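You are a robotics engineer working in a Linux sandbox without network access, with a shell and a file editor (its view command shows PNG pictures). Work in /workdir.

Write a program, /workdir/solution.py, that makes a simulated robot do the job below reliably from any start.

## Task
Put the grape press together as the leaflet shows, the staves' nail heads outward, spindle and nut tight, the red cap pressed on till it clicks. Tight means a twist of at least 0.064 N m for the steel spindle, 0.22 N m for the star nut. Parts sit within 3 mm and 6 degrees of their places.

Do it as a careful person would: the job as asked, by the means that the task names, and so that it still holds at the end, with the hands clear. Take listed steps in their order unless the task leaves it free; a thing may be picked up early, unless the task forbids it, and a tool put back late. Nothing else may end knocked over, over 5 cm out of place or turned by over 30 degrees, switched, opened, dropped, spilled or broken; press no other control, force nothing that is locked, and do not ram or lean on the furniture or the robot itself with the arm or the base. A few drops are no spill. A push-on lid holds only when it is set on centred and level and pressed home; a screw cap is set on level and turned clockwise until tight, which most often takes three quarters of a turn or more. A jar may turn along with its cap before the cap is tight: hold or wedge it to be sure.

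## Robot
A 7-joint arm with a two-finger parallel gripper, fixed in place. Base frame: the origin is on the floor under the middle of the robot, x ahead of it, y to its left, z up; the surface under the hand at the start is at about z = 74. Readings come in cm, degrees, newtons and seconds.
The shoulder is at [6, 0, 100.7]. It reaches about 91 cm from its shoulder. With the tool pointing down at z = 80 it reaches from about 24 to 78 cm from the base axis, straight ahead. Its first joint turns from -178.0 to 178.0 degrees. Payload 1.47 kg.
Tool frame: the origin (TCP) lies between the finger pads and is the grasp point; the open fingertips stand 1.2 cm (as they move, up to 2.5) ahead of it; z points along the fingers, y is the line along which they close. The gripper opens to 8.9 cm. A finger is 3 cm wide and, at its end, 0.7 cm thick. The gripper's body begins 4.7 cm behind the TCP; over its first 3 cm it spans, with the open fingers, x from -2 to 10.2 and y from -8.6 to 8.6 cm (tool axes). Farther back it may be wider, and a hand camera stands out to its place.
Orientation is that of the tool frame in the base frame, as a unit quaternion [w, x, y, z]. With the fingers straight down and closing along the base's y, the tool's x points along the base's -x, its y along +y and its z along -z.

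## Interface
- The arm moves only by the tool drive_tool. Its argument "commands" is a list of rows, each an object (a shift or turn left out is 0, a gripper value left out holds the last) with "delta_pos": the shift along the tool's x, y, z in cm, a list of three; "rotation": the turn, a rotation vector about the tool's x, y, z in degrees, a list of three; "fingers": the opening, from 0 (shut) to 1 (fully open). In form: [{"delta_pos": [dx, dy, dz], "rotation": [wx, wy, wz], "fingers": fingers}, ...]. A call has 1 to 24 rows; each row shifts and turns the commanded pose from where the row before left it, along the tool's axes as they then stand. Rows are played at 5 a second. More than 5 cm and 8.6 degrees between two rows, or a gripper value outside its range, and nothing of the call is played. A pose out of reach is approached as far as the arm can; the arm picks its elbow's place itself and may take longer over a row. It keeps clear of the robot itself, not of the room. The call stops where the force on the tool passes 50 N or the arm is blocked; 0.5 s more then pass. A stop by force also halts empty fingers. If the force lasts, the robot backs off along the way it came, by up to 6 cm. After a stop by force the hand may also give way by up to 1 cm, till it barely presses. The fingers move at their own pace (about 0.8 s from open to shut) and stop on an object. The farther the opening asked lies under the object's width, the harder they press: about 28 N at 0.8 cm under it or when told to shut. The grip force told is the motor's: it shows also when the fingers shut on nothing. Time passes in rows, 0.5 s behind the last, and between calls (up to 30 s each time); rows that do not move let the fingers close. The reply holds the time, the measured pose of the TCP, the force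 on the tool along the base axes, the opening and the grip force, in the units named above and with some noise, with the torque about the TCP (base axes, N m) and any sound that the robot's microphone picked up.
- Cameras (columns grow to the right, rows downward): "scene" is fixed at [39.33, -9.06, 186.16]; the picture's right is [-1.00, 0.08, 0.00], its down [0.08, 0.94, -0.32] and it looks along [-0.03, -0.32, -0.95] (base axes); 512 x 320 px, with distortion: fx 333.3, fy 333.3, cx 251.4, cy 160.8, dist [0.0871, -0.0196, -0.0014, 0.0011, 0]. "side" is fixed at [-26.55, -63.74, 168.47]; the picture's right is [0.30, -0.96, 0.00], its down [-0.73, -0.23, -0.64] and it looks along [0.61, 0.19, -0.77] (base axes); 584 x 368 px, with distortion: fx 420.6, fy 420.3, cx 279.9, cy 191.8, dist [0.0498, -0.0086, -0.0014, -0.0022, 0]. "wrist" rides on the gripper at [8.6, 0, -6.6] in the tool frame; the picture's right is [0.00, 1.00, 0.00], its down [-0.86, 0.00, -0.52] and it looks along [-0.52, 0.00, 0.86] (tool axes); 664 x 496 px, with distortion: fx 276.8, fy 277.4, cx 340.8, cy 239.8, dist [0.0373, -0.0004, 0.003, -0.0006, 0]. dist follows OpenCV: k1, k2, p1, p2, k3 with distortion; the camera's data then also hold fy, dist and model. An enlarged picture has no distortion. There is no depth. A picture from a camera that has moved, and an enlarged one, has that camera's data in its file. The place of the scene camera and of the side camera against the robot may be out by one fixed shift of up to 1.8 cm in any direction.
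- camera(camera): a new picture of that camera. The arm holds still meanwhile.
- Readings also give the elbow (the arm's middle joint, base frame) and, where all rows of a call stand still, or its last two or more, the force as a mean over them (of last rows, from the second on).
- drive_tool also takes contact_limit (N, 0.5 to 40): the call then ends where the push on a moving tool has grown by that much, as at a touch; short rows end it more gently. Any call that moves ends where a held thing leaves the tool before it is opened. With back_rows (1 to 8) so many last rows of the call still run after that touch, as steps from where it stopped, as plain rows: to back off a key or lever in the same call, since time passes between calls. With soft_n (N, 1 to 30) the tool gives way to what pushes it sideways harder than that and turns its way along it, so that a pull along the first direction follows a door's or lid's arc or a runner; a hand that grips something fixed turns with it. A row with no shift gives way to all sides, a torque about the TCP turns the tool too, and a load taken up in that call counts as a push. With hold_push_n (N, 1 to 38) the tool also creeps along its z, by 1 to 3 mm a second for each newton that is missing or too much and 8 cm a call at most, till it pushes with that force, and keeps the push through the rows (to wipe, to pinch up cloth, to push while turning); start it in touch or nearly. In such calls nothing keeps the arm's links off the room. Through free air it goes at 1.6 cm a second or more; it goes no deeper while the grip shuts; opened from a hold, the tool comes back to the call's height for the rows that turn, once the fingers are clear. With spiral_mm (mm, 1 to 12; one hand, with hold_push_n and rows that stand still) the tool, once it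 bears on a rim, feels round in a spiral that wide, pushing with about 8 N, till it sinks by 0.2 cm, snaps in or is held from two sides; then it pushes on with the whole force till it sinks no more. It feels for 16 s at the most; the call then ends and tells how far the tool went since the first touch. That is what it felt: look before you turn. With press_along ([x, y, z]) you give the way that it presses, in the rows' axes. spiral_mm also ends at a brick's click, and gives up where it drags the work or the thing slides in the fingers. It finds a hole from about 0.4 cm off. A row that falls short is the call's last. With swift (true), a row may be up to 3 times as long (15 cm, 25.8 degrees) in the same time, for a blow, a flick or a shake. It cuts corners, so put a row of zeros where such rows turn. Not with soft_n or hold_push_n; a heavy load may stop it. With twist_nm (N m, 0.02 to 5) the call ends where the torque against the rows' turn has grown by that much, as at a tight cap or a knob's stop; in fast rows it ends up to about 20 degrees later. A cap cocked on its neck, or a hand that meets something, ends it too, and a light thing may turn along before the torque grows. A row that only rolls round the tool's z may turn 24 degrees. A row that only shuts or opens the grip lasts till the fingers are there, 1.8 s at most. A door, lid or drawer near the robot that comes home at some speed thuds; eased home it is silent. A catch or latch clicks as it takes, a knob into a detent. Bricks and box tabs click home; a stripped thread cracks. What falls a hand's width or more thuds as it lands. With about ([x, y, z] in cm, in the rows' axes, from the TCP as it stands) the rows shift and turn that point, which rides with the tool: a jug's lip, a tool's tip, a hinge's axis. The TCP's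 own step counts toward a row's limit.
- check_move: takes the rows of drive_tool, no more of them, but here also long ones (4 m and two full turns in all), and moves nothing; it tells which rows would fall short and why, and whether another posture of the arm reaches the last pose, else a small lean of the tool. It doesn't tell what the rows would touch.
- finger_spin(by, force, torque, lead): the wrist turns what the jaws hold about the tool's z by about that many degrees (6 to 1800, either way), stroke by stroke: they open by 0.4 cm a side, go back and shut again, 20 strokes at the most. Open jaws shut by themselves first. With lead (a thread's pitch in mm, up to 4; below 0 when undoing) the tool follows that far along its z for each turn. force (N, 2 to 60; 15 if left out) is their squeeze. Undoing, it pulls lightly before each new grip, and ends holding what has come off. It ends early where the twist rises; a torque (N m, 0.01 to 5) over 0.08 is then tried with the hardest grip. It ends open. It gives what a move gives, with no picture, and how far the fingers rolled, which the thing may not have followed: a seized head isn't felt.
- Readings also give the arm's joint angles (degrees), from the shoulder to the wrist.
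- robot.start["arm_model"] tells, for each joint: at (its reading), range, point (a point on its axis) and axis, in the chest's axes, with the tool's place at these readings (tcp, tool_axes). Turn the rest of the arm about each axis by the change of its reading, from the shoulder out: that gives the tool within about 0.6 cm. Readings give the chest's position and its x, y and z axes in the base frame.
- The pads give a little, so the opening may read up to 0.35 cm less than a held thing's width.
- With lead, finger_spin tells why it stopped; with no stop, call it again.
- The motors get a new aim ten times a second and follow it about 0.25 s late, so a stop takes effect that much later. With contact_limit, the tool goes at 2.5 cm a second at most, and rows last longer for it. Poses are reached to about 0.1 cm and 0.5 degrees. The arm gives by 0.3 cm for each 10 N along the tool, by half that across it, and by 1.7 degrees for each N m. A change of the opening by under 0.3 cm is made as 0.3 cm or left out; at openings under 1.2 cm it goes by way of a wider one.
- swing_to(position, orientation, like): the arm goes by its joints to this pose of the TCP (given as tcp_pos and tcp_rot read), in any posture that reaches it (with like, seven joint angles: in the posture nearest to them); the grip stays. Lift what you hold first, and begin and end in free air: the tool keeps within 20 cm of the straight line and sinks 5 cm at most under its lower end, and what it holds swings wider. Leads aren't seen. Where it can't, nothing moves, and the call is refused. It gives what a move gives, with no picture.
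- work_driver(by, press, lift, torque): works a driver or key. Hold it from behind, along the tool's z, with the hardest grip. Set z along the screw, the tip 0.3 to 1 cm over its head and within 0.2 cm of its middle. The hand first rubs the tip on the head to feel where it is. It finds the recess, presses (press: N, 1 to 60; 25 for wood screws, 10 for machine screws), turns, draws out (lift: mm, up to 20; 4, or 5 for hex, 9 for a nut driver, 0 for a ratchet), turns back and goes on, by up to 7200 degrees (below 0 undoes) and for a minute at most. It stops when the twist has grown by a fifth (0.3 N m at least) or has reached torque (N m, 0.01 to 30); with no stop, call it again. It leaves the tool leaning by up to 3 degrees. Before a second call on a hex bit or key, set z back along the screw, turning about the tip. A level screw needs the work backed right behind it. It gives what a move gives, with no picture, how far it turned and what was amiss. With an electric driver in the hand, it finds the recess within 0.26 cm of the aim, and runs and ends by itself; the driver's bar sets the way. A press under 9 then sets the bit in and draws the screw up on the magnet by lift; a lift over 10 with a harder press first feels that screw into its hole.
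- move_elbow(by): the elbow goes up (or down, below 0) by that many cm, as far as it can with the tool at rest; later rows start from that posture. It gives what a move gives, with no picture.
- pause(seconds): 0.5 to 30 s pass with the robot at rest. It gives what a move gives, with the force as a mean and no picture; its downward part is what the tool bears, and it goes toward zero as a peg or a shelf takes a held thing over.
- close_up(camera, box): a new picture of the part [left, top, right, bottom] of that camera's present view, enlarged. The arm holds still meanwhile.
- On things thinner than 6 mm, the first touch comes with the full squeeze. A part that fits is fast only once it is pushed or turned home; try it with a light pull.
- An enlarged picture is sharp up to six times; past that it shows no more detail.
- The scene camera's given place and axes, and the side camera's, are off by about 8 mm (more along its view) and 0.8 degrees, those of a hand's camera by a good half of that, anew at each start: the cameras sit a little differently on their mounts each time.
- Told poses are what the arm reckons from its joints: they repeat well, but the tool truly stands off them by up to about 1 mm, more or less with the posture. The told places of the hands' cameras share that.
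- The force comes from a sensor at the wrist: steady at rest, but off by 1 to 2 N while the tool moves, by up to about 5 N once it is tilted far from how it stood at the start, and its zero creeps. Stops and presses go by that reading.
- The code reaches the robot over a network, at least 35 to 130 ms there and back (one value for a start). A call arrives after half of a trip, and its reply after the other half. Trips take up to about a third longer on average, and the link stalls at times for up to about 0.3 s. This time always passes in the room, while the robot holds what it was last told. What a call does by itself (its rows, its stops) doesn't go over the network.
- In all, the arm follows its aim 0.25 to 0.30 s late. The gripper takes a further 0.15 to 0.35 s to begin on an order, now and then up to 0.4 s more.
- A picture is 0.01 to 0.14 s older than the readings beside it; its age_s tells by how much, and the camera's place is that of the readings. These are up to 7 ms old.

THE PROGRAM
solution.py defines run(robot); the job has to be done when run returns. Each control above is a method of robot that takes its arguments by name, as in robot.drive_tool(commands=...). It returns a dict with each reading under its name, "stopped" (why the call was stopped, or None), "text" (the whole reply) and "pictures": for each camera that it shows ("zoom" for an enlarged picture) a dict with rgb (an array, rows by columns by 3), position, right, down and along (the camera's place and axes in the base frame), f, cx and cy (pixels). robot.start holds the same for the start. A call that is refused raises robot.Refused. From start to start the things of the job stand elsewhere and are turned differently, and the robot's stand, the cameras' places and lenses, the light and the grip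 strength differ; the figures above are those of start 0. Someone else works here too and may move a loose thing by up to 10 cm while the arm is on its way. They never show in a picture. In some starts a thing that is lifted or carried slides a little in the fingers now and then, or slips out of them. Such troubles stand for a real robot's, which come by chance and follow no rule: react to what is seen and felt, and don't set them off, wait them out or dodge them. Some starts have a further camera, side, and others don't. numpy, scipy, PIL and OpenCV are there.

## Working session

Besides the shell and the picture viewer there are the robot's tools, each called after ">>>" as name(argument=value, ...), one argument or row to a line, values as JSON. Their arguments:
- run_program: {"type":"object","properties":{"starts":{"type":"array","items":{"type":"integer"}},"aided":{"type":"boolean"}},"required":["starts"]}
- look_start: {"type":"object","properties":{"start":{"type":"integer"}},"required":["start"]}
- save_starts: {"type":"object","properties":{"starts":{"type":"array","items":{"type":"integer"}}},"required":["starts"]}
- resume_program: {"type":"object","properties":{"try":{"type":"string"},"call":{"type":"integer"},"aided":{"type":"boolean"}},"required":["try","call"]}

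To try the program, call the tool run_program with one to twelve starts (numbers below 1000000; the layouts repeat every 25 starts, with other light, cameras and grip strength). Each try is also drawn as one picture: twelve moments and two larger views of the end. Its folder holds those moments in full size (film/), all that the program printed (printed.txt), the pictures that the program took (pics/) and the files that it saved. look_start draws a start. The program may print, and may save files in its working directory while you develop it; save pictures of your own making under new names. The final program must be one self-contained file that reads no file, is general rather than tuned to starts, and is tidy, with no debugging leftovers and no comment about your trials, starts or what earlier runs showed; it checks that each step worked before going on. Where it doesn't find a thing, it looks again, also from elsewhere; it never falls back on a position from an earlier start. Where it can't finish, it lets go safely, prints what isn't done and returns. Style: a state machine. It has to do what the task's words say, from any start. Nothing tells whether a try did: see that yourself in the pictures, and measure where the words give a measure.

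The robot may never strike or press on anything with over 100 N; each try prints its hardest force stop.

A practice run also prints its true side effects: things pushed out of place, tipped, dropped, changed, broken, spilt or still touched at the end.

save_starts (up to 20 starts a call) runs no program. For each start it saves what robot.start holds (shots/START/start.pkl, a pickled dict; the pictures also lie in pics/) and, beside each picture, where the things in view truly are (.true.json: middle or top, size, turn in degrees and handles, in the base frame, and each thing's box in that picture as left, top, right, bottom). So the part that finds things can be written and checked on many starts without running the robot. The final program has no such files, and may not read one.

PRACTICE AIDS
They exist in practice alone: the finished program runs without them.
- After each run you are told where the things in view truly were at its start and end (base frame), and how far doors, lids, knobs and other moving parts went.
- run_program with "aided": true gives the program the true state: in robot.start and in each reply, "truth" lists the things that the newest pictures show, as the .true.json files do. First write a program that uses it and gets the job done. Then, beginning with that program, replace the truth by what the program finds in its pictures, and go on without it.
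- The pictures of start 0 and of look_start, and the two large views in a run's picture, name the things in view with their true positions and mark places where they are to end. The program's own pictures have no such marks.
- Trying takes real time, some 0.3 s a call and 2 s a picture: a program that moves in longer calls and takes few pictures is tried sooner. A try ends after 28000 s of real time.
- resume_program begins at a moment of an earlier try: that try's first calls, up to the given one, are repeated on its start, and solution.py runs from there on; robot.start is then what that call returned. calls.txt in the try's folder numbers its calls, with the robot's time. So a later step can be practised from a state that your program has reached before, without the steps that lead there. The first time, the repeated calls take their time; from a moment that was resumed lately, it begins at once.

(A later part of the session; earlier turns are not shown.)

```bash
cd /workdir/dev; cat p5_arm.py p6_world.py
```

```text
# ---------------------------------------------------------------- the arm

FULL_OPENING = 8.9


class Trouble(Exception):
    """A step did not go as planned."""


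class Dropped(Trouble):
    """The thing in the hand has left it."""


class Chain:
    """The arm's joints: where they put the tool, and which angles reach a pose."""

    def __init__(self, start):
        model = start["arm_model"]
        chest = pose(start["chest position"], np.array(start["chest axes"]).T)
        self.zero, self.range = np.array(model["at"]), np.array(model["range"])
        self.points = apply(chest, model["point"])
        self.axes = unit(np.array(model["axis"]) @ chest[:3, :3].T)
        self.tool = chest @ pose(model["tcp"], Rotation.from_matrix(np.array(model["tool_axes"]).T).as_matrix())
        self.shoulder = self.points[0]

    def forward(self, Q):
        """Tool poses, joint places and joint axes for rows of joint angles."""
        T, step = np.tile(np.eye(4), (2, len(Q), 1, 1))
        places, axes = [], []
        for point, axis, angle in zip(self.points, self.axes, np.radians(Q - self.zero).T):
            places.append(T[:, :3, :3] @ point + T[:, :3, 3])
            axes.append(T[:, :3, :3] @ axis)
            step[:, :3, :3] = Rotation.from_rotvec(angle[:, None] * axis).as_matrix()
            step[:, :3, 3] = point - step[:, :3, :3] @ point
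            T = T @ step
        return T @ self.tool, np.stack(places, 1), np.stack(axes, 1)

    def polar(self, T):
        """Bearing, distance, height, outward lean, sideways lean and roll of tool poses."""
        d = T[..., :2, 3] - self.shoulder[:2]
        c, s = np.moveaxis(unit(d), -1, 0)[..., None]
        out, side, up = c * T[..., 0, :3] + s * T[..., 1, :3], c * T[..., 1, :3] - s * T[..., 0, :3], T[..., 2, :3]
        lean = unit(np.stack([out[..., 2], side[..., 2]], -1)) * np.degrees(np.arccos(np.clip(-up[..., 2:], -1, 1)))
        roll = np.degrees(np.arctan2(side[..., 0] + out[..., 1], side[..., 1] - out[..., 0]))
        return np.stack([np.degrees(np.arctan2(d[..., 1], d[..., 0])), np.linalg.norm(d, axis=-1), T[..., 2, 3],
                         lean[..., 0], lean[..., 1], wrap(roll + 180)], -1)

    def from_polar(self, bearing, distance, height, outward=0.0, sideways=0.0, roll=0.0):
        return (flat(*self.shoulder[:2], height, bearing) @ shift(distance)
                @ turn(sideways, -outward) @ DOWN @ turn(z=roll - 180))

    def distance(self, T):
        return np.linalg.norm(T[..., :2, 3] - self.shoulder[:2], axis=-1)

    def wrist(self, T):
        """Where the forearm ends, from the shoulder, when the arm stretches least."""
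        z = T[..., :3, 2]
        W = T[..., :3, 3] - 24.67 * z - self.shoulder
        return W - 7.6 * unit(W - (W * z).sum(-1, keepdims=True) * z)

    def spare(self, T):
        """How much reach is left at tool poses."""
        span = np.linalg.norm(self.wrist(T), axis=-1)
        return np.minimum(64.5 - span, span - 20)

    def forearm(self, T):
        """A frame at the forearm's end, its z towards the raised elbow, and the forearm's box in it."""
        W = self.wrist(T)
        span = np.linalg.norm(W)
        side = unit(np.cross((0, 0, 1), W))
        angle = np.arccos(np.clip((span ** 2 + 35.1 ** 2 - 29.8 ** 2) / (2 * span * 35.1), -1, 1))
        z = Rotation.from_rotvec(side * angle).apply(-W / span)
        return pose(W + self.shoulder, np.c_[np.cross(side, z), side, z]), np.array([(-6, 6, -7, 7, -5, 30)])

    def solve(self, goals):
        """Joint angles for tool poses, elbow up, and whether each is reached with room to spare."""
        goals = np.array(goals)
        Q = np.array([(p[0], p[1] - 40, 0, 200 - 1.8 * p[1], 0, 60 - p[3], p[5]) for p in map(self.polar, goals)])
        Q[:, 3] = np.maximum(Q[:, 3], 65)
        for _ in range(40):
            T, places, axes = self.forward(Q)
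            turned = Rotation.from_matrix(goals[:, :3, :3] @ T[:, :3, :3].transpose(0, 2, 1)).as_rotvec()
            error = np.c_[(goals[:, :3, 3] - T[:, :3, 3]) / 30, turned][..., None]
            Jt = np.concatenate([np.cross(axes, T[:, None, :3, 3] - places) / 30, axes], 2)
            J = Jt.transpose(0, 2, 1)
            Ji = Jt @ np.linalg.inv(J @ Jt + 2e-4 * np.eye(6))
            ease = -np.radians(Q * (0, 0, 0.3, 0, 0.1, 0, 0))[..., None]
            step = (Ji @ (error - J @ ease) + ease)[..., 0]
            Q += np.degrees(step) * np.minimum(1, 0.35 / np.maximum(np.abs(step).max(1, keepdims=True), 1e-9))
            Q[:, 3] = np.maximum(Q[:, 3], 27)
        within = ((Q > self.range[:, 0] + 8) & (Q < self.range[:, 1] - 8)).all(1)
        return Q, within & (np.linalg.norm(error[..., 0], axis=1) < 0.004)


class Arm:
    """The robot's controls, with the commanded pose (aim), the last readings and the load, as (kind, pose in the hand)."""

    def __init__(self, robot):
        self.robot, self.chain, self.mount = robot, Chain(robot.start), MOUNT
        self.heard, self.load = [], None
        self.read(robot.start)
        self.aim = self.tool

    def read(self, reply):
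        self.reply = reply
        self.tool = pose(reply["tcp_pos"], Rotation.from_quat(np.roll(reply["tcp_rot"], -1)).as_matrix())
        self.force = np.array(reply.get("mean force", reply["ft_force"]), float)
        self.width, self.joints = reply["gripper_width"], np.array(reply["joint angles"])
        if reply.get("heard"):
            self.heard.append(str(reply["heard"]))
        stopped = reply.get("stopped")
        if self.load and stopped and "left the tool" in stopped:
            self.load, self.aim = None, self.tool
            raise Dropped("it slipped out of the fingers")
        return stopped

    def follow(self, poses, **options):
        """Plays one row for each pose. Returns why the robot stopped early, or None."""
        for first in range(0, len(poses), 24):
            part = [self.aim] + list(poses[first:first + 24])
            steps = [inv(a) @ b for a, b in zip(part, part[1:])]
            rows = [{"delta_pos": s[:3, 3].tolist(), "rotation": rotvec(s).tolist()} for s in steps]
            stopped = self.read(self.robot.drive_tool(commands=rows, **options))
            self.aim = self.tool if stopped or "hold_push_n" in options else part[-1]
            if stopped:
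                return stopped
        return None

    def line(self, *goals, step=4.5, angle=8.0, **options):
        """Straight moves through the goals, in rows of at most `step` cm and `angle` degrees."""
        poses = [self.aim]
        for goal in goals:
            start = poses[-1]
            way, spin = goal[:3, 3] - start[:3, 3], rotvec(inv(start) @ goal)
            n = int(np.ceil(max(np.linalg.norm(way) / step, np.linalg.norm(spin) / angle, 1e-6)))
            poses += [shift(*(way * k / n)) @ start @ turn(*(spin * k / n)) for k in range(1, n + 1)]
        return self.follow(poses[1:], **options)

    def roll(self, by, angle=22.5, sink=0.0, **options):
        n = int(np.ceil(abs(by) / angle))
        return self.follow([self.aim @ flat(0, 0, sink * k / n, by * k / n) for k in range(1, n + 1)], **options)

    def rest(self, rows=2, **options):
        return self.follow([self.aim] * rows, **options)

    def fingers(self, width):
        self.read(self.robot.drive_tool(commands=[{"fingers": float(np.clip(width / FULL_OPENING, 0, 1))}]))

    def raise_elbow(self):
        if abs(self.joints[2]) > 25:
            self.read(self.robot.move_elbow(by=20))

    def picture(self):
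        """A wrist picture, taken once the arm is at rest."""
        self.rest(1)
        return View(self.robot.camera(camera="wrist")["pictures"]["wrist"], self.tool[:3, 3], self.mount, self.width)


# ---------------------------------------------------------------- what stands where, and room to move

class Thing:
    """One thing on the table. Its pose is None while it is unknown or in the hand, and doubtful if it may lie otherwise."""

    def __init__(self, kind):
        self.kind, self.base, self.local, self.doubtful = kind, None, None, kind is SPOUT

    @property
    def pose(self):
        return self.local if self.base is None else self.base.pose @ self.local

    @property
    def middle(self):
        return apply(self.pose, self.kind.centre)

    def put(self, T, base=None):
        """Sets the pose. With a base, the thing follows when that is found elsewhere."""
        self.base, self.local = base, T if base is None else inv(base.pose) @ T


def summits(P, cell=0.3):
    """The highest of the points over each cell of the table."""
    P = P[np.argsort(-P[:, 2])]
    return P[np.unique(np.round(P[:, :2] / cell) @ (10000, 1), return_index=True)[1]]


def corners(boxes):
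    B = boxes.reshape(-1, 3, 2)
    return np.concatenate([B[:, (0, 1, 2), (i, j, k)] for i in (0, 1) for j in (0, 1) for k in (0, 1)])


def rise(T, boxes, P, margin):
    """How far boxes in the frame T must go straight up to stand a margin clear above the points."""
    C = apply(T, corners(boxes))
    low, high = C.min(0) - 1.8 * margin, C.max(0) + 1.8 * margin
    P = P[(P > low).all(1) & (P[:, :2] < high[:2]).all(1)]
    Q, down = apply(inv(T), P), np.where(np.abs(T[2, :3]) < 1e-6, 1e-6, -T[2, :3])
    ends = np.sort((boxes.reshape(-1, 3, 2) + (-margin, margin)) / down[:, None], 2)
    Q = (Q / down).astype(np.float32)
    most = 0.0
    for enter, leave in ends.transpose(0, 2, 1):
        last = (leave - Q).min(1)
        most = last[last > (enter - Q).max(1)].max(initial=most)
    return float(most)


def arch(z):
    """The lowest concave curve over the values."""
    z, i = np.array(z, float), 0
    while i < len(z) - 1:
        j = i + 1 + int(((z[i + 1:] - z[i]) / np.arange(1, len(z) - i)).argmax())
        z[i:j + 1], i = np.linspace(z[i], z[j], j - i + 1), j
    return z


class World:
    """The things as last seen, and the free room between them."""

    def __init__(self, chain):
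        self.chain, self.outline = chain, None
        self.pan, self.leaflet, self.rack, self.stand = Thing(PAN), Thing(LEAFLET), Thing(RACK), Thing(STAND)
        self.parts = [Thing(kind) for kind in (SPINDLE, GRID, BOARD, BOARD, HOOP, CUP, PLATE, NUT, CAP, SPOUT, *[STAVE] * 10)]

    def known(self, *skip):
        return [thing for thing in (self.pan, self.leaflet, self.rack, self.stand, *self.parts)
                if thing.local is not None and thing not in skip]

    def riders(self, base):
        return [thing for thing in self.parts if thing.base is base]

    def points(self, *skip):
        return summits(np.vstack([np.zeros((1, 3))] + [apply(t.pose, t.kind.dots) for t in self.known(*skip)]))

    def covers(self, kind, T, *skip):
        """The meshes, with their poses, that may hide some of a thing at a pose."""
        return [(other.kind.mesh, other.pose) for other in self.known(self.leaflet, *skip)
                if np.linalg.norm(other.middle - apply(T, kind.centre)) < other.kind.radius + kind.radius + 8]

    def on_table(self, p):
        """How far inside the table's edge a place is."""
        return cv2.pointPolygonTest(self.outline, (float(p[0]), float(p[1])), True)

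    def level(self, p):
        """The height of the flat surface at a place."""
        if self.rack.local is not None:
            x, y, _ = apply(inv(self.rack.pose), p)
            if abs(x) < 5.5 and -17 < y < 12:
                return TABLE + 2.05
        if self.pan.local is not None:
            x, y, _ = apply(inv(self.pan.pose), p)
            if -9.9 < x < 19.7 and abs(y) < 9.8:
                return TABLE + (8.6 if np.hypot(x, y) < 9 else 1.0)
        return TABLE

    def lift(self, T, width, P, load=None, floor=TABLE, margin=1.2):
        """How far the tool must go up for the arm and its load to be well clear of the points and the floor."""
        frames = [(T, hand_boxes(width)), self.chain.forearm(T)] + ([(T @ load[1], load[0].bounds)] if load else [])
        return max(max(rise(F, boxes, P, margin), floor + margin - apply(F, corners(boxes))[:, 2].min())
                   for F, boxes in frames)

    def route(self, start, goal, width, load=None):
        """Tool poses up from the start, round the shoulder over everything and down to the goal."""
        chain, P = self.chain, self.points()
        a, b = chain.polar(start), chain.polar(goal)
        b[0] = a[0] + wrap(b[0] - a[0])
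        pace = np.array([1 / 4.2 * np.radians(max(a[1], b[1])), 1 / 4.2, 1 / 4.2, 1 / 7.8, 1 / 7.8, 1 / 7.8])
        floor = TABLE + (8.5 if np.linalg.norm(start[:2, 3] - goal[:2, 3]) > 12 else 0)
        for pull, lean in ((0, 0), (4, 0), (0, 15), (8, 0), (4, 15), (0, 30), (14, 0), (10, 20), (20, 10)):
            t = np.linspace(0, 1, int(2.5 * np.linalg.norm((b - a) * pace) + pull + lean / 2) + 2)[:, None]
            Q = a + t * (b - a) + np.minimum(1, 4 * np.minimum(t, 1 - t)) * (0, -pull, 0, lean, 0, 0)
            Q[:, 2] += [self.lift(chain.from_polar(*q), width, P, load, floor if 0.2 < u < 0.8 else TABLE)
                        for q, u in zip(Q, t[:, 0])]
            Q[1:-1, 2] = ndimage.maximum_filter1d(Q[:, 2], 3)[1:-1]
            Q[:, 2] = arch(Q[:, 2])
            steps = np.diff(Q, axis=0) * pace
            way = np.r_[0, np.cumsum(np.maximum(np.linalg.norm(steps[:, :3], axis=1), np.linalg.norm(steps[:, [0, 3, 4, 5]], axis=1)))]
            marks = np.linspace(0, way[-1], int(way[-1]) + 2)
            poses = [chain.from_polar(*q) for q in np.stack([np.interp(marks, way, column) for column in Q.T], 1)]
            if chain.spare(np.array(poses[1:-1] + [goal])).min() > -0.1:
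                up, down = poses[0][2, 3] - start[2, 3] > 0.2, poses[-1][2, 3] - goal[2, 3] > 0.2
                return poses[:1] * 2 * int(up) + poses[1:] + [poses[-1], goal] * int(down)
        raise Trouble("there is no free way for the arm")

    def vantage(self, point, roll, width, away=11.0):
        """A tool pose with about this roll from which the camera sees a point from near by."""
        P, bearing = self.points(), self.chain.polar(shift(*point) @ DOWN)[0]
        for lean in range(0, 61, 10):
            T = self.chain.from_polar(bearing, 50, 0, lean, 0, roll * (1 - lean / 80))
            T = shift(*(point - apply(T, (1.5, 0, away)))) @ T
            T = shift(z=self.lift(T, width, P)) @ T
            if self.chain.spare(T) > 1.5:
                return T
        raise Trouble("a place is out of the camera's reach")

    def hover(self, T, width):
        """A tool pose a little back from a grip, leaning outward if need be, from which the camera sees the thing."""
        P, pivot = self.points(), flat(*T[:3, 3], self.chain.polar(T)[0])
        for lean in range(0, 41, 8):
            H = shift(z=1.5) @ pivot @ turn(y=-lean) @ inv(pivot) @ T @ shift(z=-5)
            H = shift(z=self.lift(H, width, P)) @ H
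            if self.chain.spare(H) > 0.5:
                return H
        raise Trouble("a place is out of the camera's reach")

    def free_spots(self, thing, rest, near, avoid=()):
        """Poses on the bare table, in easy reach, where a thing could be set down in a resting pose."""
        grid = plane_grid(self.chain.shoulder, 160, 2.0, TABLE)
        taken = np.ones(grid.shape[:2], np.uint8)
        cv2.fillConvexPoly(taken, np.int32((self.outline[:, 0] - grid[0, 0, :2]) * 2), 0)
        cells = np.int32(np.round((np.vstack([self.points(thing), *avoid]) - grid[0, 0])[:, :2] * 2).clip(0, 320))
        taken[cells[:, 1], cells[:, 0]] = 1
        room = ndimage.distance_transform_edt(1 - taken) / 2
        places = grid[::4, ::4].reshape(-1, 3)
        distance = np.linalg.norm(places[:, :2] - self.chain.shoulder[:2], axis=1)
        places = places[(distance > 36) & (distance < 65) & (room[::4, ::4].ravel() > 1)]
        spins = [turn(z=a) @ rest for a in range(0, 360, 30)]
        feet = np.array([apply(S, summits(thing.kind.dots, 1.0))[:, :2] for S in spins])
        cells = np.int32(np.round((places[:, None, None, :2] + feet - grid[0, 0, :2]) * 2).clip(0, 320))
        gap = room[cells[..., 1], cells[..., 0]].min(2)
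        cost = np.linalg.norm(places - near, axis=1) / 8 - np.minimum(gap.mean(1), 6) + 99 * (gap.max(1) < 1.5)
        chosen = []
        for k in np.argsort(cost)[:np.count_nonzero(cost < 50)]:
            if len(chosen) < 3 and all(np.linalg.norm(places[k] - places[j]) > 7 for j in chosen):
                chosen.append(k)
        return [[shift(*places[k]) @ S for S, g in zip(spins, gap[k]) if g >= 1.5] for k in chosen]


# ---------------------------------------------------------------- choosing a grip

class Station:
    """Equally good poses of a thing at which the hand is to take it or let it go.

    The hand may let go up to `drop` above them. Lifted says whether the thing is carried from or to there.
    """

    def __init__(self, world, thing, poses, drop=0.0, roll=0.0, lifted=True):
        self.world, self.kind, self.poses, self.drop, self.lifted = world, thing.kind, poses, drop, lifted
        self.points, self.ways = world.points(thing), {}
        grips = self.kind.grips
        self.tools = np.array(poses)[None] @ np.array([G for G, _, _ in grips])[:, None]
        _, _, _, outward, sideways, rolls = np.moveaxis(world.chain.polar(self.tools), -1, 0)
        self.bounds = np.abs(rolls - roll) / 250 + np.maximum(np.abs(rolls) - 145, 0) / 20 + np.abs(sideways) / 50 + np.maximum(-outward / 30, outward / 150)
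        hands = {width: corners(hand_boxes(width)) for width in {width for _, width, _ in grips}}
        lowest = np.array([(T[:, 2, :3] @ hands[width].T).min(1) + T[:, 2, 3] for T, (_, width, _) in zip(self.tools, grips)])
        self.bounds[(lowest < TABLE + 0.1) | (np.abs(rolls) > 165) | (np.abs(sideways) > 55) | (outward < -50)
                    | (self.tools[..., 2, 2] > -0.34) | (np.abs(self.tools[..., 2, 1]) > 0.45)
                    | (world.chain.spare(self.tools) < 0.3)] = np.inf

    def best(self, g):
        """The best way to use grip g here, as (cost, tool pose, the thing's pose, opening), or None."""
        if g not in self.ways:
            self.ways[g] = self.try_grip(g)
        return self.ways[g]

    def try_grip(self, g):
        G, width, _ = self.kind.grips[g]
        best, own = None, None
        for k in np.argsort(self.bounds[g]):
            cost, T = self.bounds[g, k], self.tools[g, k]
            if cost == np.inf or best and cost > best[0] - 0.15:
                break
            if own is None or not np.allclose(own[0], T[2, :3], atol=0.02):
                own = T[2, :3], rise(T, hand_boxes(width + 0.25), apply(self.poses[k], self.kind.dots), 0.0)
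            if own[1] > 0 or rise(*self.world.chain.forearm(T), self.points, 0.5) > 0:
                continue
            for opening, extra in ((min(width + 1.6, 8.8), 0.0), (width + 0.8, 0.2)):
                boxes = np.vstack([hand_boxes(opening), hand_boxes(width)[:4]])
                above = rise(T, boxes, self.points, 0.25)
                if above > self.drop + 0.01:
                    continue
                lift = self.world.lift(T, opening, self.points, (self.kind, inv(G)) if self.lifted else None)
                spare = self.world.chain.spare(shift(z=lift) @ T)
                tight = rise(T, boxes, self.points, 0.8) > above + 0.7
                total = cost + extra + 0.5 * above + 0.6 * tight + 0.25 * max(2.5 - spare, 0)
                if spare > 0.1 and (best is None or total < best[0]):
                    best = total, T, self.poses[k], opening
        return best


class Plan:
    """A grip with the tool's poses and openings for taking a thing and for letting it go."""

    def __init__(self, grip, take, leave):
        self.grip, self.width, _ = grip
        _, self.take, self.source, self.opening = take
        _, self.leave, self.target, self.release = leave


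def choose_grip(source, target):
    """The easiest grip that works at both stations, or None."""
    grips = source.kind.grips
    own = np.array([cost for _, _, cost in grips])
    bounds = own + source.bounds.min(1) + target.bounds.min(1)
    found = []
    for g in np.argsort(bounds):
        if bounds[g] == np.inf or len(found) >= 12 or found and bounds[g] > min(f[0] for f in found) - 0.2:
            break
        leave = target.best(g)
        take = leave and source.best(g)
        if take:
            found.append((own[g] + take[0] + leave[0], Plan(grips[g], take, leave)))
    for _, plan in sorted(found, key=lambda f: f[0]):
        if source.world.chain.solve([plan.take, plan.leave])[1].all():
            return plan
    return None
```

```bash
cd /workdir/dev; cat p7_eyes.py p3_view.py z_dev.py lg.py dv.py ed.py
```

```text
# ---------------------------------------------------------------- keeping the world in step with the pictures

ROUND_FAR = ((0, 55), (-28, 55), (28, 55))
ROUND_NEAR = ((22, 40), (-22, 40))
ROUND_WIDE = ((-55, 50), (55, 50))


class Eyes:
    """Moves the wrist camera about, and finds and follows things in its pictures."""

    def __init__(self, arm, world):
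        self.arm, self.world, self.tone = arm, world, None

    def travel(self, goal):
        """Goes to a tool pose over everything that is in the way."""
        arm = self.arm
        stopped = arm.line(*self.world.route(arm.aim, goal, arm.width, arm.load))
        if stopped:
            raise Trouble(f"the arm did not get through ({stopped})")
        arm.raise_elbow()

    def look(self):
        return classify(self.arm.picture(), self.tone)

    def overview(self, bearing, stops):
        """Pictures of the table from high up, at bearings and distances round the shoulder."""
        views = []
        for aside, distance in stops:
            self.travel(self.arm.chain.from_polar(bearing + aside, distance, TABLE + 38, 31))
            views.append(self.arm.picture())
        if self.tone is None:
            self.tone = table_tone(views)
        return [classify(view, self.tone) for view in views]

    def inspect(self, point, rolls=(-75, 75), away=13.0):
        """Pictures of a place from several sides."""
        views = []
        for roll in sorted(rolls, key=lambda r: abs(r - self.arm.joints[6])):
            self.travel(self.world.vantage(point, roll, self.arm.width, away))
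            views.append(self.look())
        return views

    def covers(self, kind, T, *skip):
        load = self.arm.load
        return self.world.covers(kind, T, *skip) + ([(load[0].mesh, self.arm.tool @ load[1])] if load else [])

    def shape(self, thing):
        """The kind to search for: the rack is known by the staves that stand in it."""
        if thing is self.world.rack:
            return rack_kind(SLOTS if thing.local is None else [stave.local for stave in self.world.riders(thing)])
        return thing.kind

    def search(self, thing, views, ways=1, near=None):
        """The pose that the pictures bear out best, among the first ways in which the thing can lie, or None."""
        world, kind = self.world, self.shape(thing)
        others = world.known(thing, *world.riders(thing))
        search = Search(kind, views, [(other.kind, other.pose) for other in others])
        seeds = [p for p in search.seeds(TABLE + min(apply(kind.rests[0], kind.centre)[2], 4))
                 if world.on_table(p) > 0.5 and (near is None or np.linalg.norm((p - near)[:2]) < 14)][:6]
        found = [f for p in seeds for f in search.around(
            (p[0], p[1], world.level(p) if thing in world.parts else TABLE), kind.rests[:ways], 0.7 * kind.radius + 1)]
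        best = 0.75, None
        for score, T in sorted(found, key=lambda f: -f[0])[:2 + len(kind.rests[:ways])]:
            shown = [view for view, _ in search.best_views(apply(T, kind.centre))]
            covers = self.covers(kind, T, thing, *world.riders(thing))
            T, share = fit_pose(kind.mesh, T, shown, (1, 1, 0.05, 0.1, 0.1, 5), WIDE, covers)
            if score > 0.2 and score + share > best[0]:
                best = score + share, T
        return best[1]

    def examine(self, thing):
        """Looks closely at a thing that may lie any way up, or lean on another. Returns its pose, or None."""
        kind, world, (x, y, _) = thing.kind, self.world, thing.middle
        views = self.inspect(thing.middle, (-80, 0, 80), 10)
        return self.settle(thing, views, (x, y, world.level((x, y, TABLE))))

    def settle(self, thing, views, place):
        kind, best = thing.kind, (0.8, None)
        search = Search(kind, views, [(other.kind, other.pose) for other in self.world.known(thing, thing.base)])
        for score, T in search.around(place, kind.rests, 2.0)[:6]:
            covers = self.covers(kind, T, thing)
            T, share = fit_pose(kind.mesh, T, views, (0.6, 0.6, 0.4, 8, 8, 8), (0.9, 0.7) + WIDE + FINE[-1:], covers)
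            merit = share + 0.6 * search.match([T], 0)[0][0]
            if merit > best[0]:
                best = merit, T
        return best[1]

    def refit(self, thing, views, sigma, reaches, T=None, frame=None):
        """A thing's pose after fitting it to the pictures, and whether they really show it there."""
        T, kind = thing.pose if T is None else T, thing.kind
        covers = self.covers(kind, T, thing)
        T, share = fit_pose(kind.mesh, T, views, sigma, reaches, covers, frame)
        colour = max(colour_share(kind, T, view, covers) for view in views)
        return T, share if colour > 0.25 or share > 0.7 else 0.0

    def follow(self, base, views, sigma=(0.5, 0.5, 0.03, 0.05, 0.05, 2)):
        """Refits the pan, the rack or the stand with what stands firmly in it. False if it is not there."""
        riders = [thing for thing in self.world.riders(base) if base is not self.world.pan or thing.kind is SPINDLE]
        mesh = base.kind.mesh.joined([(thing.kind.mesh, thing.local) for thing in riders])
        covers = self.covers(base.kind, base.pose, base, *riders)
        for reaches in (FINE, WIDE + FINE[-1:]):
            T, share = fit_pose(mesh, base.pose, views, sigma, reaches, covers, base.pose)
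            if share > (0.62 if reaches is FINE else 0.45):
                base.put(flat(*T[:2, 3], TABLE, yaw_of(T)))
                return True
        return False

    def held(self, view):
        """Where the load is in the hand, allowing for a slide or a swing between the pads; None if it is not seen."""
        kind, local = self.arm.load
        pads = view.tool @ shift(z=tip(self.arm.width) - 0.6)
        sigma = (0.25, 0.03, 0.1, 0.7, 3, 0.7)
        T, share = fit_pose(kind.mesh, view.tool @ local, [view], sigma, FINE, frame=pads)
        if share < 0.55:
            down = -pads[2, :3]
            for slide, swing in ((0, 0), (0.4, 0), (0.8, 0), (0, 10), (0, -10), (0, 22), (0, -22)):
                frame = pads @ shift(*slide * down * (1, 0, 1)) @ turn(y=swing)
                U, other = fit_pose(kind.mesh, frame @ inv(pads) @ view.tool @ local, [view],
                                    (0.4, 0.03, 0.3, 1, 6, 1), WIDE + FINE[-1:], frame=frame)
                if other > share + 0.05:
                    T, share = U, other
        return inv(view.tool) @ T if share > 0.25 else None
# ---------------------------------------------------------------- pictures and edge fitting

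MOUNT = pose((8.64, 0, -6.64), np.array([[0, -0.8557, -0.5175], [1, 0, 0], [0, -0.5175, 0.8557]]))


def fill(points, mesh, eye, shape):
    """A mask of the mesh's triangles that face the eye, its corners being at the given pixels (NaN: out of sight)."""
    mask = np.zeros(shape, np.uint8)
    facing = (((eye - mesh.V[mesh.F[:, 0]]) * mesh.N).sum(1) > 0) & ~np.isnan(points[mesh.F, 0]).any(1)
    for corners in np.round(np.clip(points[mesh.F[facing]], -4000, 4000) * 16).astype(np.int32):
        cv2.fillConvexPoly(mask, corners, 1, shift=4)
    return mask


class View:
    """A wrist picture with its lens, the tool's pose and the camera's pose."""

    def __init__(self, pic, tcp, mount=MOUNT, opening=8.9):
        self.rgb = pic["rgb"]
        self.soft = cv2.GaussianBlur(np.sqrt(self.rgb.astype(np.float32) + 8) * 16, (0, 0), 0.9)
        self.h, self.w = self.rgb.shape[:2]
        self.f = np.array([pic["f"], pic.get("fy", pic["f"])], float)
        self.c = np.array([pic["cx"], pic["cy"]], float)
        self.dist = np.array(pic.get("dist", np.zeros(5)), float)
        axes = np.array([pic["right"], pic["down"], pic["along"]], float).T
        self.tool = pose(tcp, Rotation.from_matrix(axes @ MOUNT[:3, :3].T).as_matrix())
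        self.cam, self.hand, self.colours = self.tool @ mount, hand_mesh(opening), None

    def pixels(self, Q):
        """Pixel places of points given in the camera's axes."""
        xy = Q[..., :2] / np.maximum(Q[..., 2:], 1e-3)
        k1, k2, p1, p2, _ = self.dist
        x, y = np.clip(xy[..., 0], -3, 3), np.clip(xy[..., 1], -3, 3)
        r2 = x * x + y * y
        g = 1 + k1 * r2 + k2 * np.minimum(r2, 2) ** 2
        xd = x * g + 2 * p1 * x * y + p2 * (r2 + 2 * x * x)
        yd = y * g + 2 * p2 * x * y + p1 * (r2 + 2 * y * y)
        return np.stack([xd, yd], -1) * self.f + self.c

    def project(self, P):
        return self.pixels(apply(inv(self.cam), P))

    def inside(self, uv, margin=2):
        return ((uv >= margin) & (uv <= np.array([self.w, self.h]) - 1 - margin)).all(-1)

    def on_level(self, uv, z):
        """Where the rays through pixels meet the level z."""
        K = np.array([[self.f[0], 0, self.c[0]], [0, self.f[1], self.c[1]], [0, 0, 1]])
        xy = cv2.undistortPoints(np.array(uv, float).reshape(-1, 1, 2), K, self.dist)[:, 0]
        d = np.c_[xy, np.ones(len(xy))] @ self.cam[:3, :3].T
        return self.cam[:3, 3] + d * ((z - self.cam[2, 3]) / np.minimum(d[:, 2:], -1e-3))

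    def silhouette(self, mesh, T):
        Q = apply(inv(self.cam) @ T, mesh.V)
        points = np.where(Q[:, 2:] > 0.5, self.pixels(Q), np.nan)
        return fill(points, mesh, apply(inv(T), self.cam[:3, 3]), (self.h, self.w))

    def sample(self, image, uv):
        uv = uv.astype(np.float32)
        return cv2.remap(image, uv[..., 0], uv[..., 1], cv2.INTER_LINEAR, borderMode=cv2.BORDER_REPLICATE)


class Trace:
    """Points along the visible edges of a mesh in one view, and where the picture shows those edges."""

    def __init__(self, view, mesh, T, covers=(), most=500):
        """T is the mesh's pose in the camera's axes; covers are (mesh, pose) pairs in the same axes."""
        self.view, self.mesh, self.T = view, mesh, T
        eye = inv(T)[:3, 3]
        E, outline = mesh.edges(eye)
        ends = apply(T, mesh.V[E])
        px = view.pixels(ends)
        length = np.linalg.norm(px[:, 1] - px[:, 0], axis=1) * (ends[..., 2].min(1) > 1)
        count = np.ceil(length / max(5.0, length.sum() / (2 * most)) - 0.25).astype(int)
        k = np.repeat(np.arange(len(E)), count)
        t = ((np.arange(len(k)) - np.repeat(np.cumsum(count) - count, count) + 0.5) / count[k])[:, None]
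        P = mesh.V[E[k, 0]] * (1 - t) + mesh.V[E[k, 1]] * t
        Q = apply(T, P)
        ok = view.inside(view.pixels(Q), 4)
        ok[ok] = ~mesh.hides(eye, P[ok])
        for other, U in covers:
            ok[ok] = ~other.hides(inv(U)[:3, 3], apply(inv(U), Q[ok]))
        k = k[ok]
        self.E, self.t, self.P, self.outline = E[k], t[ok], P[ok], outline[k]
        self.uv = view.pixels(Q[ok])
        self.along = unit(px[k, 1] - px[k, 0])
        self.across = self.along[:, ::-1] * (1, -1)
        self.scale = view.f[0] / np.median(Q[ok, 2]) if ok.any() else 1.0

    def search(self, reach):
        """Finds a clear edge within `reach` cm across each point. A long reach trusts the outline most."""
        coarse = reach > 0.3
        self.reach = max(2.5, reach * self.scale)
        n = int(np.ceil(self.reach)) + 2
        self.found, self.weight = self.uv.copy(), np.zeros(len(self.uv))
        if not len(self.uv):
            return self
        steps = np.arange(-n, n + 1)
        line = self.uv[:, None] + steps[None, :, None] * self.across[:, None]
        tone = sum(self.view.sample(self.view.soft, line + s * self.along[:, None]) for s in (-1.5, 0, 1.5)) / 3
        g = np.linalg.norm(tone[:, 2:] - tone[:, :-2], axis=2) / 2
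        left, mid, right = g[:, :-2], g[:, 1:-1], g[:, 2:]
        offset = steps[2:-2] + 0.5 * (right - left) / np.maximum(2 * mid - left - right, 1e-6)
        peak = (mid > left) & (mid >= right) & (mid > 1.6)
        strength = np.minimum(mid, 25) if coarse else np.sqrt(np.minimum(mid, 14))
        merit = peak * strength * np.exp((-1 if coarse else -2) * np.clip(offset / self.reach, -3, 3) ** 2)
        rows, best = np.arange(len(merit)), merit.argmax(1)
        hit = merit[rows, best] > 0
        self.found = self.uv + np.where(hit, offset[rows, best], 0)[:, None] * self.across
        self.weight = hit * np.minimum(mid[rows, best] / 8, 1)
        if coarse:
            view = self.view
            mask = fill(view.pixels(apply(self.T, self.mesh.V)), self.mesh, inv(self.T)[:3, 3], (view.h, view.w))
            inner = view.sample(mask, self.uv[:, None] + self.across[:, None] * np.array([[-3], [3]])).min(1) > 0
            self.weight[inner] *= 0.1
        return self

    def errors(self, T):
        return ((self.view.pixels(apply(T, self.P)) - self.found) * self.across).sum(1)


def fit_edges(sigma, scene, reaches, most=500):
    """Fits parameters, zero at first and spread by sigma, so that meshes match the pictures' edges.

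    scene(x) lists (view, mesh, pose in the camera's axes, covers). Returns x, the share of
    matching edge points for each entry, and the spread of x.
    """
    sigma = np.asarray(sigma, float)
    x, free = np.zeros(len(sigma)), np.nonzero(sigma)[0]
    for reach in reaches:
        traces = [Trace(*entry, most=most).search(reach) for entry in scene(x)]
        weight = np.concatenate([t.weight for t in traces])
        width = np.concatenate([np.full(len(t.weight), max(0.6, t.reach / (2 if reach > 0.3 else 3))) for t in traces])

        def errors(y):
            return np.concatenate([t.errors(entry[2]) for t, entry in zip(traces, scene(y))])

        e = errors(x)
        J = np.stack([(errors(x + 1e-3 * (np.arange(len(x)) == i)) - e) / 1e-3 for i in free], 1)
        step = np.zeros(len(free))
        for _ in range(5):
            w = 0.15 * weight / (1 + ((e + J @ step) / width) ** 2) ** 2 / width ** 2
            H = J.T @ (J * w[:, None]) + np.diag(sigma[free] ** -2.0)
            step = -np.linalg.solve(H, J.T @ (w * e) + x[free] / sigma[free] ** 2)
        x[free] += step
    spread = np.zeros(len(x))
    spread[free] = np.sqrt(np.diag(np.linalg.inv(H)))
    shares = [float(((np.abs(t.errors(entry[2])) < max(1.2, 0.04 * t.scale)) & (t.weight > 0)).sum() / max(len(t.P), 25))
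              for t, entry in zip(traces, scene(x))]
    return x, shares, spread




# ================================================================ development wrapper
import pickle as _pk, time as _tm, traceback as _tb
np.set_printoptions(precision=2, suppress=True, linewidth=220)
STOP_AT = __STOP__
_LOG = []
def _log(*a):
    with open("log.txt", "a") as f: print(*a, file=f)
def _snap(job):
    w = job.world; names = {id(w.pan): 0, id(w.rack): 2, id(w.stand): 3}
    return dict(things=[(t.local, None if t.base is None else names[id(t.base)]) for t in (w.pan, w.leaflet, w.rack, w.stand, *w.parts)],
                outline=w.outline, mount=job.arm.mount, tone=job.eyes.tone, load=job.arm.load and (job.arm.load[0].name, job.arm.load[1]),
                thing=None if job.thing is None else ([w.pan, w.leaflet, w.rack, w.stand, *w.parts].index(job.thing)), done=[w.parts.index(t) for t in job.done])
def _mesh_name(m):
    for k in (PAN, RACK, STAND, SPINDLE, GRID, STAVE, HOOP, BOARD, PLATE, NUT, CAP, CUP, SPOUT):
        if m is k.mesh: return k.name
        if m.solids[0] is k.mesh.solids[0]: return k.name + "+"
    return "rack*"
def run(robot):
    global fit_pose, colour_share
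    t0 = _tm.time(); job = Job(robot); arm = job.arm; cur = ["", 0]
    fit0, col0 = fit_pose, colour_share
    def fit(mesh, T, views, sigma, reaches, covers=(), frame=None):
        U, s = fit0(mesh, T, views, sigma, reaches, covers, frame)
        if cur[0] not in ("survey", "calibrate", "identify"):
            c = mesh.centre(); F = pose(R=frame[:3, :3]) if frame is not None else np.eye(4)
            _log("      fit", _mesh_name(mesh), "r%.2f" % reaches[0], "s%.2f" % s, (apply(U, c) - apply(T, c)) @ F[:3, :3], rotvec(inv(F) @ U @ inv(T) @ F).round(1))
        return U, s
    def col(*a):
        s = col0(*a)
        if s < 0.6: _log("      colour %.2f" % s)
        return s
    fit_pose, colour_share = fit, col
    read0, pic0 = arm.read, arm.picture
    def read(reply):
        if reply.get("stopped") or reply.get("heard"):
            _log("      stop", str(reply.get("stopped"))[:110], reply.get("heard", ""), np.array(reply["tcp_pos"]), "F", reply["ft_force"], "M", reply["moment"], "w", reply["gripper_width"])
        return read0(reply)
    def picture():
        v = pic0(); cur[1] += 1
        _log("      pic", cur[1], "err", (arm.tool - arm.aim)[:3, 3], "q", arm.joints.round().astype(int))
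        with open("meta.pkl", "ab") as f:
            _pk.dump(dict(_snap(job), n=cur[1], state=cur[0], tool=v.tool, width=arm.width, lens=(v.f, v.c, v.dist), png=cv2.imencode(".png", v.rgb)[1]), f)
        return v
    arm.read, arm.picture = read, picture
    _pk.dump({k: v for k, v in robot.start.items() if k != "pictures"} | {"pictures": {"scene": {k: v for k, v in robot.start["pictures"]["scene"].items() if k != "rgb"}}}, open("start.pkl", "wb"))
    state = job.survey
    while state:
        cur[0] = state.__name__
        extra = ""
        if cur[0] == "approach":
            extra = f"{job.thing.kind.name} w{job.plan.width} o{job.plan.opening:.1f} take {arm.chain.polar(job.plan.take).round()} leave {arm.chain.polar(job.plan.leave).round()} -> {job.seat.base.kind.name if job.seat.base else 'table'}"
        if cur[0] in ("release", "feel", "start_thread") and arm.load:
            extra = f"{(arm.tool - job.seated_tool())[:3, 3]} F {arm.force}"
        if cur[0] == "carry": extra = f"w {arm.width} F {arm.force}"
        _log(f"{arm.reply['t']:.0f}/{_tm.time() - t0:.0f} [{len(job.done)}] {cur[0]}", extra)
        if cur[0] == STOP_AT or STOP_AT == len(job.done): break
        try:
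            state = state()
        except (Trouble, robot.Refused) as trouble:
            _log("   TROUBLE", trouble); state = job.troubled(state, trouble)
        except Exception:
            _log(_tb.format_exc()); print(_tb.format_exc()[-600:]); break
    _pk.dump(_snap(job), open("end.pkl", "wb"))
    print("done", len(job.done), "t", arm.reply["t"], "real", round(_tm.time() - t0))
import sys,re,glob
s=sys.argv[1]; d='/workdir/runs/'+s if '_' in s else sorted(glob.glob(f'/workdir/runs/*_start{s}'))[-1]
a,b=(float(x) for x in sys.argv[2].split('-')) if len(sys.argv)>2 else (0,1e9)
out=[];t=0
for l in open(d+'/log.txt'):
    l=re.sub(r'\s+',' ',l.strip()).replace('[ ','[').replace(' ]',']').replace('-0. ','0 ').replace('0. ','0 ').replace('-0.]','0]').replace('0.]','0]').replace('0.','.').replace(', ',' ')
    l=re.sub(r'stopped in row \d+: ','',l); l=re.sub(r'the force on the tool changed.*?\[','TOUCH [',l); l=re.sub(r'the torque grew.*?\[','TWIST [',l); l=re.sub(r'(\d)\. ',r'\1 ',l)
    m=re.match(r'(\d+)/\d+ \[(\d+)\] (\w+)(.*)',l)
    if m:
        t=int(m[1])
        if a<=t<=b and m[3] not in('choose','prepare'): out.append(('\n%d[%s] '%(t,m[2]) if m[3] in('approach','find','examine','recover','carry','check','feel') else ' | ')+m[3].upper()+m[4])
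    elif a<=t<=b:
        if l.startswith('pic') and '-v' not in sys.argv: l='#'+l.split()[1]
        out.append('; '+l.replace('fit ',''))
print(''.join(out))
import sys,pickle,os
D='/workdir/dev/'
for _f in sorted(os.listdir(D)):
    if _f[0]=='p' and _f[1].isdigit() and _f.endswith('.py'): exec(compile(open(D+_f).read(),D+_f,'exec'))
from mont import mont
np.set_printoptions(precision=3,suppress=True,linewidth=200)
def load(run,mount=MOUNT):
    S=pickle.load(open(f'/workdir/runs/{run}/shots.pkl','rb'))
    V=[View(s[1],s[2],mount) for s in S]
    if run.startswith('020'):
        st=pickle.load(open(f'/workdir/shots/{run[9:]}/start.pkl','rb')); off=Rotation.from_quat(np.roll(st['tcp_rot'],-1)).as_matrix().T@(np.array(st['pictures']['wrist']['position'])-st['tcp_pos'])
        V=[View(s[1],np.array(s[1]['position'])-v.tool[:3,:3]@off,mount) for s,v in zip(S,V)]
    for v,s in zip(V,S): v.name=s[0]
    return V
def overlay(v,items,k=1,crop=None,covers=()):
    im=cv2.resize(v.rgb,None,fx=k,fy=k,interpolation=cv2.INTER_CUBIC)
    for mesh,T in items:
        t=Trace(v,mesh,inv(v.cam)@T,covers,most=1500)
        for u,a in zip(t.uv,t.along):
            p=(u+0.5)*k-0.5
            cv2.line(im,tuple(np.int32((p-a*k*0.7)*16)),tuple(np.int32((p+a*k*0.7)*16)),(0,255,255),1,cv2.LINE_AA,4)
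    return im
def fit_shape(build,par,free,groups,mount_sigma=0,reaches=(.4,.3,.2,.12,.08,.05,.04,.04),verbose=True,psig=(1,1,0,0,0,5)):
    """groups: list of dict(views, T, name); build(name,par)->Mesh"""
    from scipy.optimize import least_squares
    ng=len(groups); x=np.zeros(len(free)+6*ng+6)
    sig=np.r_[[0.3]*len(free),np.concatenate([g.get('sig',psig) for g in groups]),np.ones(6)*mount_sigma]
    fr=np.nonzero(sig)[0]
    def state(x):
        p=dict(par); p.update({k:par[k]+x[i] for i,k in enumerate(free)})
        out=[];cache={}
        for gi,g in enumerate(groups):
            if g['name'] not in cache: cache[g['name']]=build(g['name'],p)
            m=cache[g['name']]; T=g['T']@nudge(x[len(free)+6*gi:])
            for v in g['views']: out.append((v,m,inv(v.cam@nudge(x[-6:]))@T))
        return p,out
    for reach in reaches:
        tr=[Trace(*e,most=800).search(reach) for e in state(x)[1]]
        def err(x):
            o=[]
            for t,(v,m,T) in zip(tr,state(x)[1]):
                t.P=m.V[t.E[:,0]]*(1-t.t)+m.V[t.E[:,1]]*t.t; o.append(t.errors(T))
            return np.concatenate(o)
        e=err(x); J=np.stack([(err(x+1e-3*(np.arange(len(x))==i))-e)/1e-3 for i in fr],1)
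        wt=np.concatenate([t.weight for t in tr]); wd=np.concatenate([np.full(len(t.weight),max(.8,t.reach/3)) for t in tr]); st=np.zeros(len(fr))
        for _ in range(6):
            w=.15*wt/(1+((e+J@st)/wd)**2)**2/wd**2
            H=J.T@(J*w[:,None])+np.diag(sig[fr]**-2.); st=-np.linalg.solve(H,J.T@(w*e)+x[fr]/sig[fr]**2)
        x[fr]+=st
    sp=np.zeros(len(x)); sp[fr]=np.sqrt(np.diag(np.linalg.inv(H)))
    e=err(x); p=state(x)[0]
    if verbose:
        print('inl',np.mean((abs(e)<1.2)&(wt>0)),'med',np.median(abs(e[wt>0])))
        print({k:(round(float(p[k]),3),round(float(sp[i]),3)) for i,k in enumerate(free)})
    Ts=[g['T']@nudge(x[len(free)+6*gi:]) for gi,g in enumerate(groups)]
    if verbose:
        for T in Ts: print(T[:3,3],round(yaw_of(T),2),round(tilt_of(T),2))
        if mount_sigma: print('mount',x[-6:],sp[-6:])
    return p,Ts,x[-6:]
def ortho(v,T,x0,x1,y0,y1,res=40,grid=1):
    xs=np.arange(x0,x1,1/res); ys=np.arange(y1,y0,-1/res)
    P=np.dstack([*np.meshgrid(xs,ys),np.zeros((len(ys),len(xs)))])
    im=v.sample(v.rgb,v.project(apply(T,P))).copy()
    if grid:
        for x in np.arange(np.ceil(x0),x1,grid):
            for y in np.arange(np.ceil(y0),y1,grid):
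                cv2.circle(im,(int((x-x0)*res),int((y1-y)*res)),2 if (x==0 or y==0) else 1,(0,255,255) if x%5 or y%5 else (255,255,0),-1)
    return im
def tri(obs):
    A=np.zeros((3,3));b=np.zeros(3)
    for v,uv in obs:
        d=unit(v.on_level([uv],0)[0]-v.cam[:3,3]); Pm=np.eye(3)-np.outer(d,d); A+=Pm;b+=Pm@v.cam[:3,3]
    p=np.linalg.solve(A,b); return p,[np.round(v.project(p)-uv,1) for v,uv in obs]
import json
def truth(s):
    th=json.load(open(f'/workdir/shots/{s}/pics/000_scene.true.json'))['things']; o={}
    for t in th: o.setdefault(t['name'],[]).append(flat(*t['centre'][:2],74,t['yaw']))
    return o
import glob
KINDS={k.name:k for k in (PAN,RACK,STAND,SPINDLE,GRID,STAVE,HOOP,BOARD,PLATE,NUT,CAP,CUP,SPOUT)}
def rundir(s,k=-1):
    return '/workdir/runs/'+s if isinstance(s,str) else sorted(glob.glob(f'/workdir/runs/*_start{s}'))[k]
def metas(s,k=-1):
    out={}
    with open(rundir(s,k)+'/meta.pkl','rb') as f:
        while True:
            try: m=pickle.load(f); out[m['n']]=m
            except EOFError: return out
def view_of(m,mount=None,tone=None):
    R=m['tool'][:3,:3]@MOUNT[:3,:3]; f,c,d=m['lens']
    v=View(dict(rgb=cv2.imdecode(m['png'],1),f=f[0],fy=f[1],cx=c[0],cy=c[1],dist=d,right=R[:,0],down=R[:,1],along=R[:,2]),m['tool'][:3,3],m['mount'] if mount is None else mount,m['width'])
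    tone=m['tone'] if tone is None else tone
    return classify(v,tone) if tone is not None else v
class FakeBot:
    Refused=ValueError
    def __init__(s,d): s.start=pickle.load(open(d+'/start.pkl','rb'))
def job_of(s,m=None,k=-1):
    d=rundir(s,k); job=Job(FakeBot(d)); m=m or pickle.load(open(d+'/end.pkl','rb')); w=job.world; ths=[w.pan,w.leaflet,w.rack,w.stand,*w.parts]
    for t,(l,b) in zip(ths,m['things']): t.local,t.base=l,None if b is None else ths[b]
    w.outline=m['outline']; job.arm.mount=m['mount']; job.eyes.tone=m['tone']; job.arm.load=m['load'] and (KINDS[m['load'][0]],m['load'][1])
    job.thing=None if m['thing'] is None else ths[m['thing']]; job.done=[w.parts[i] for i in m['done']]
    if 'tool' in m: job.arm.tool=job.arm.aim=m['tool']; job.arm.width=m['width']
    if w.pan.local is not None: job.steps=leaflet_steps(w)
    return job
def crop(v,items,p,size=240,k=4):
    return cv2.getRectSubPix(overlay(v,items,k),(size,size),tuple(map(float,v.project(p)*k)))
def sub(f,a,b,n=1):
    f='/workdir/dev/'+f
    s=open(f).read(); assert a in s,(f,a); open(f,'w').write(s.replace(a,b) if n==0 else s.replace(a,b,n))
```

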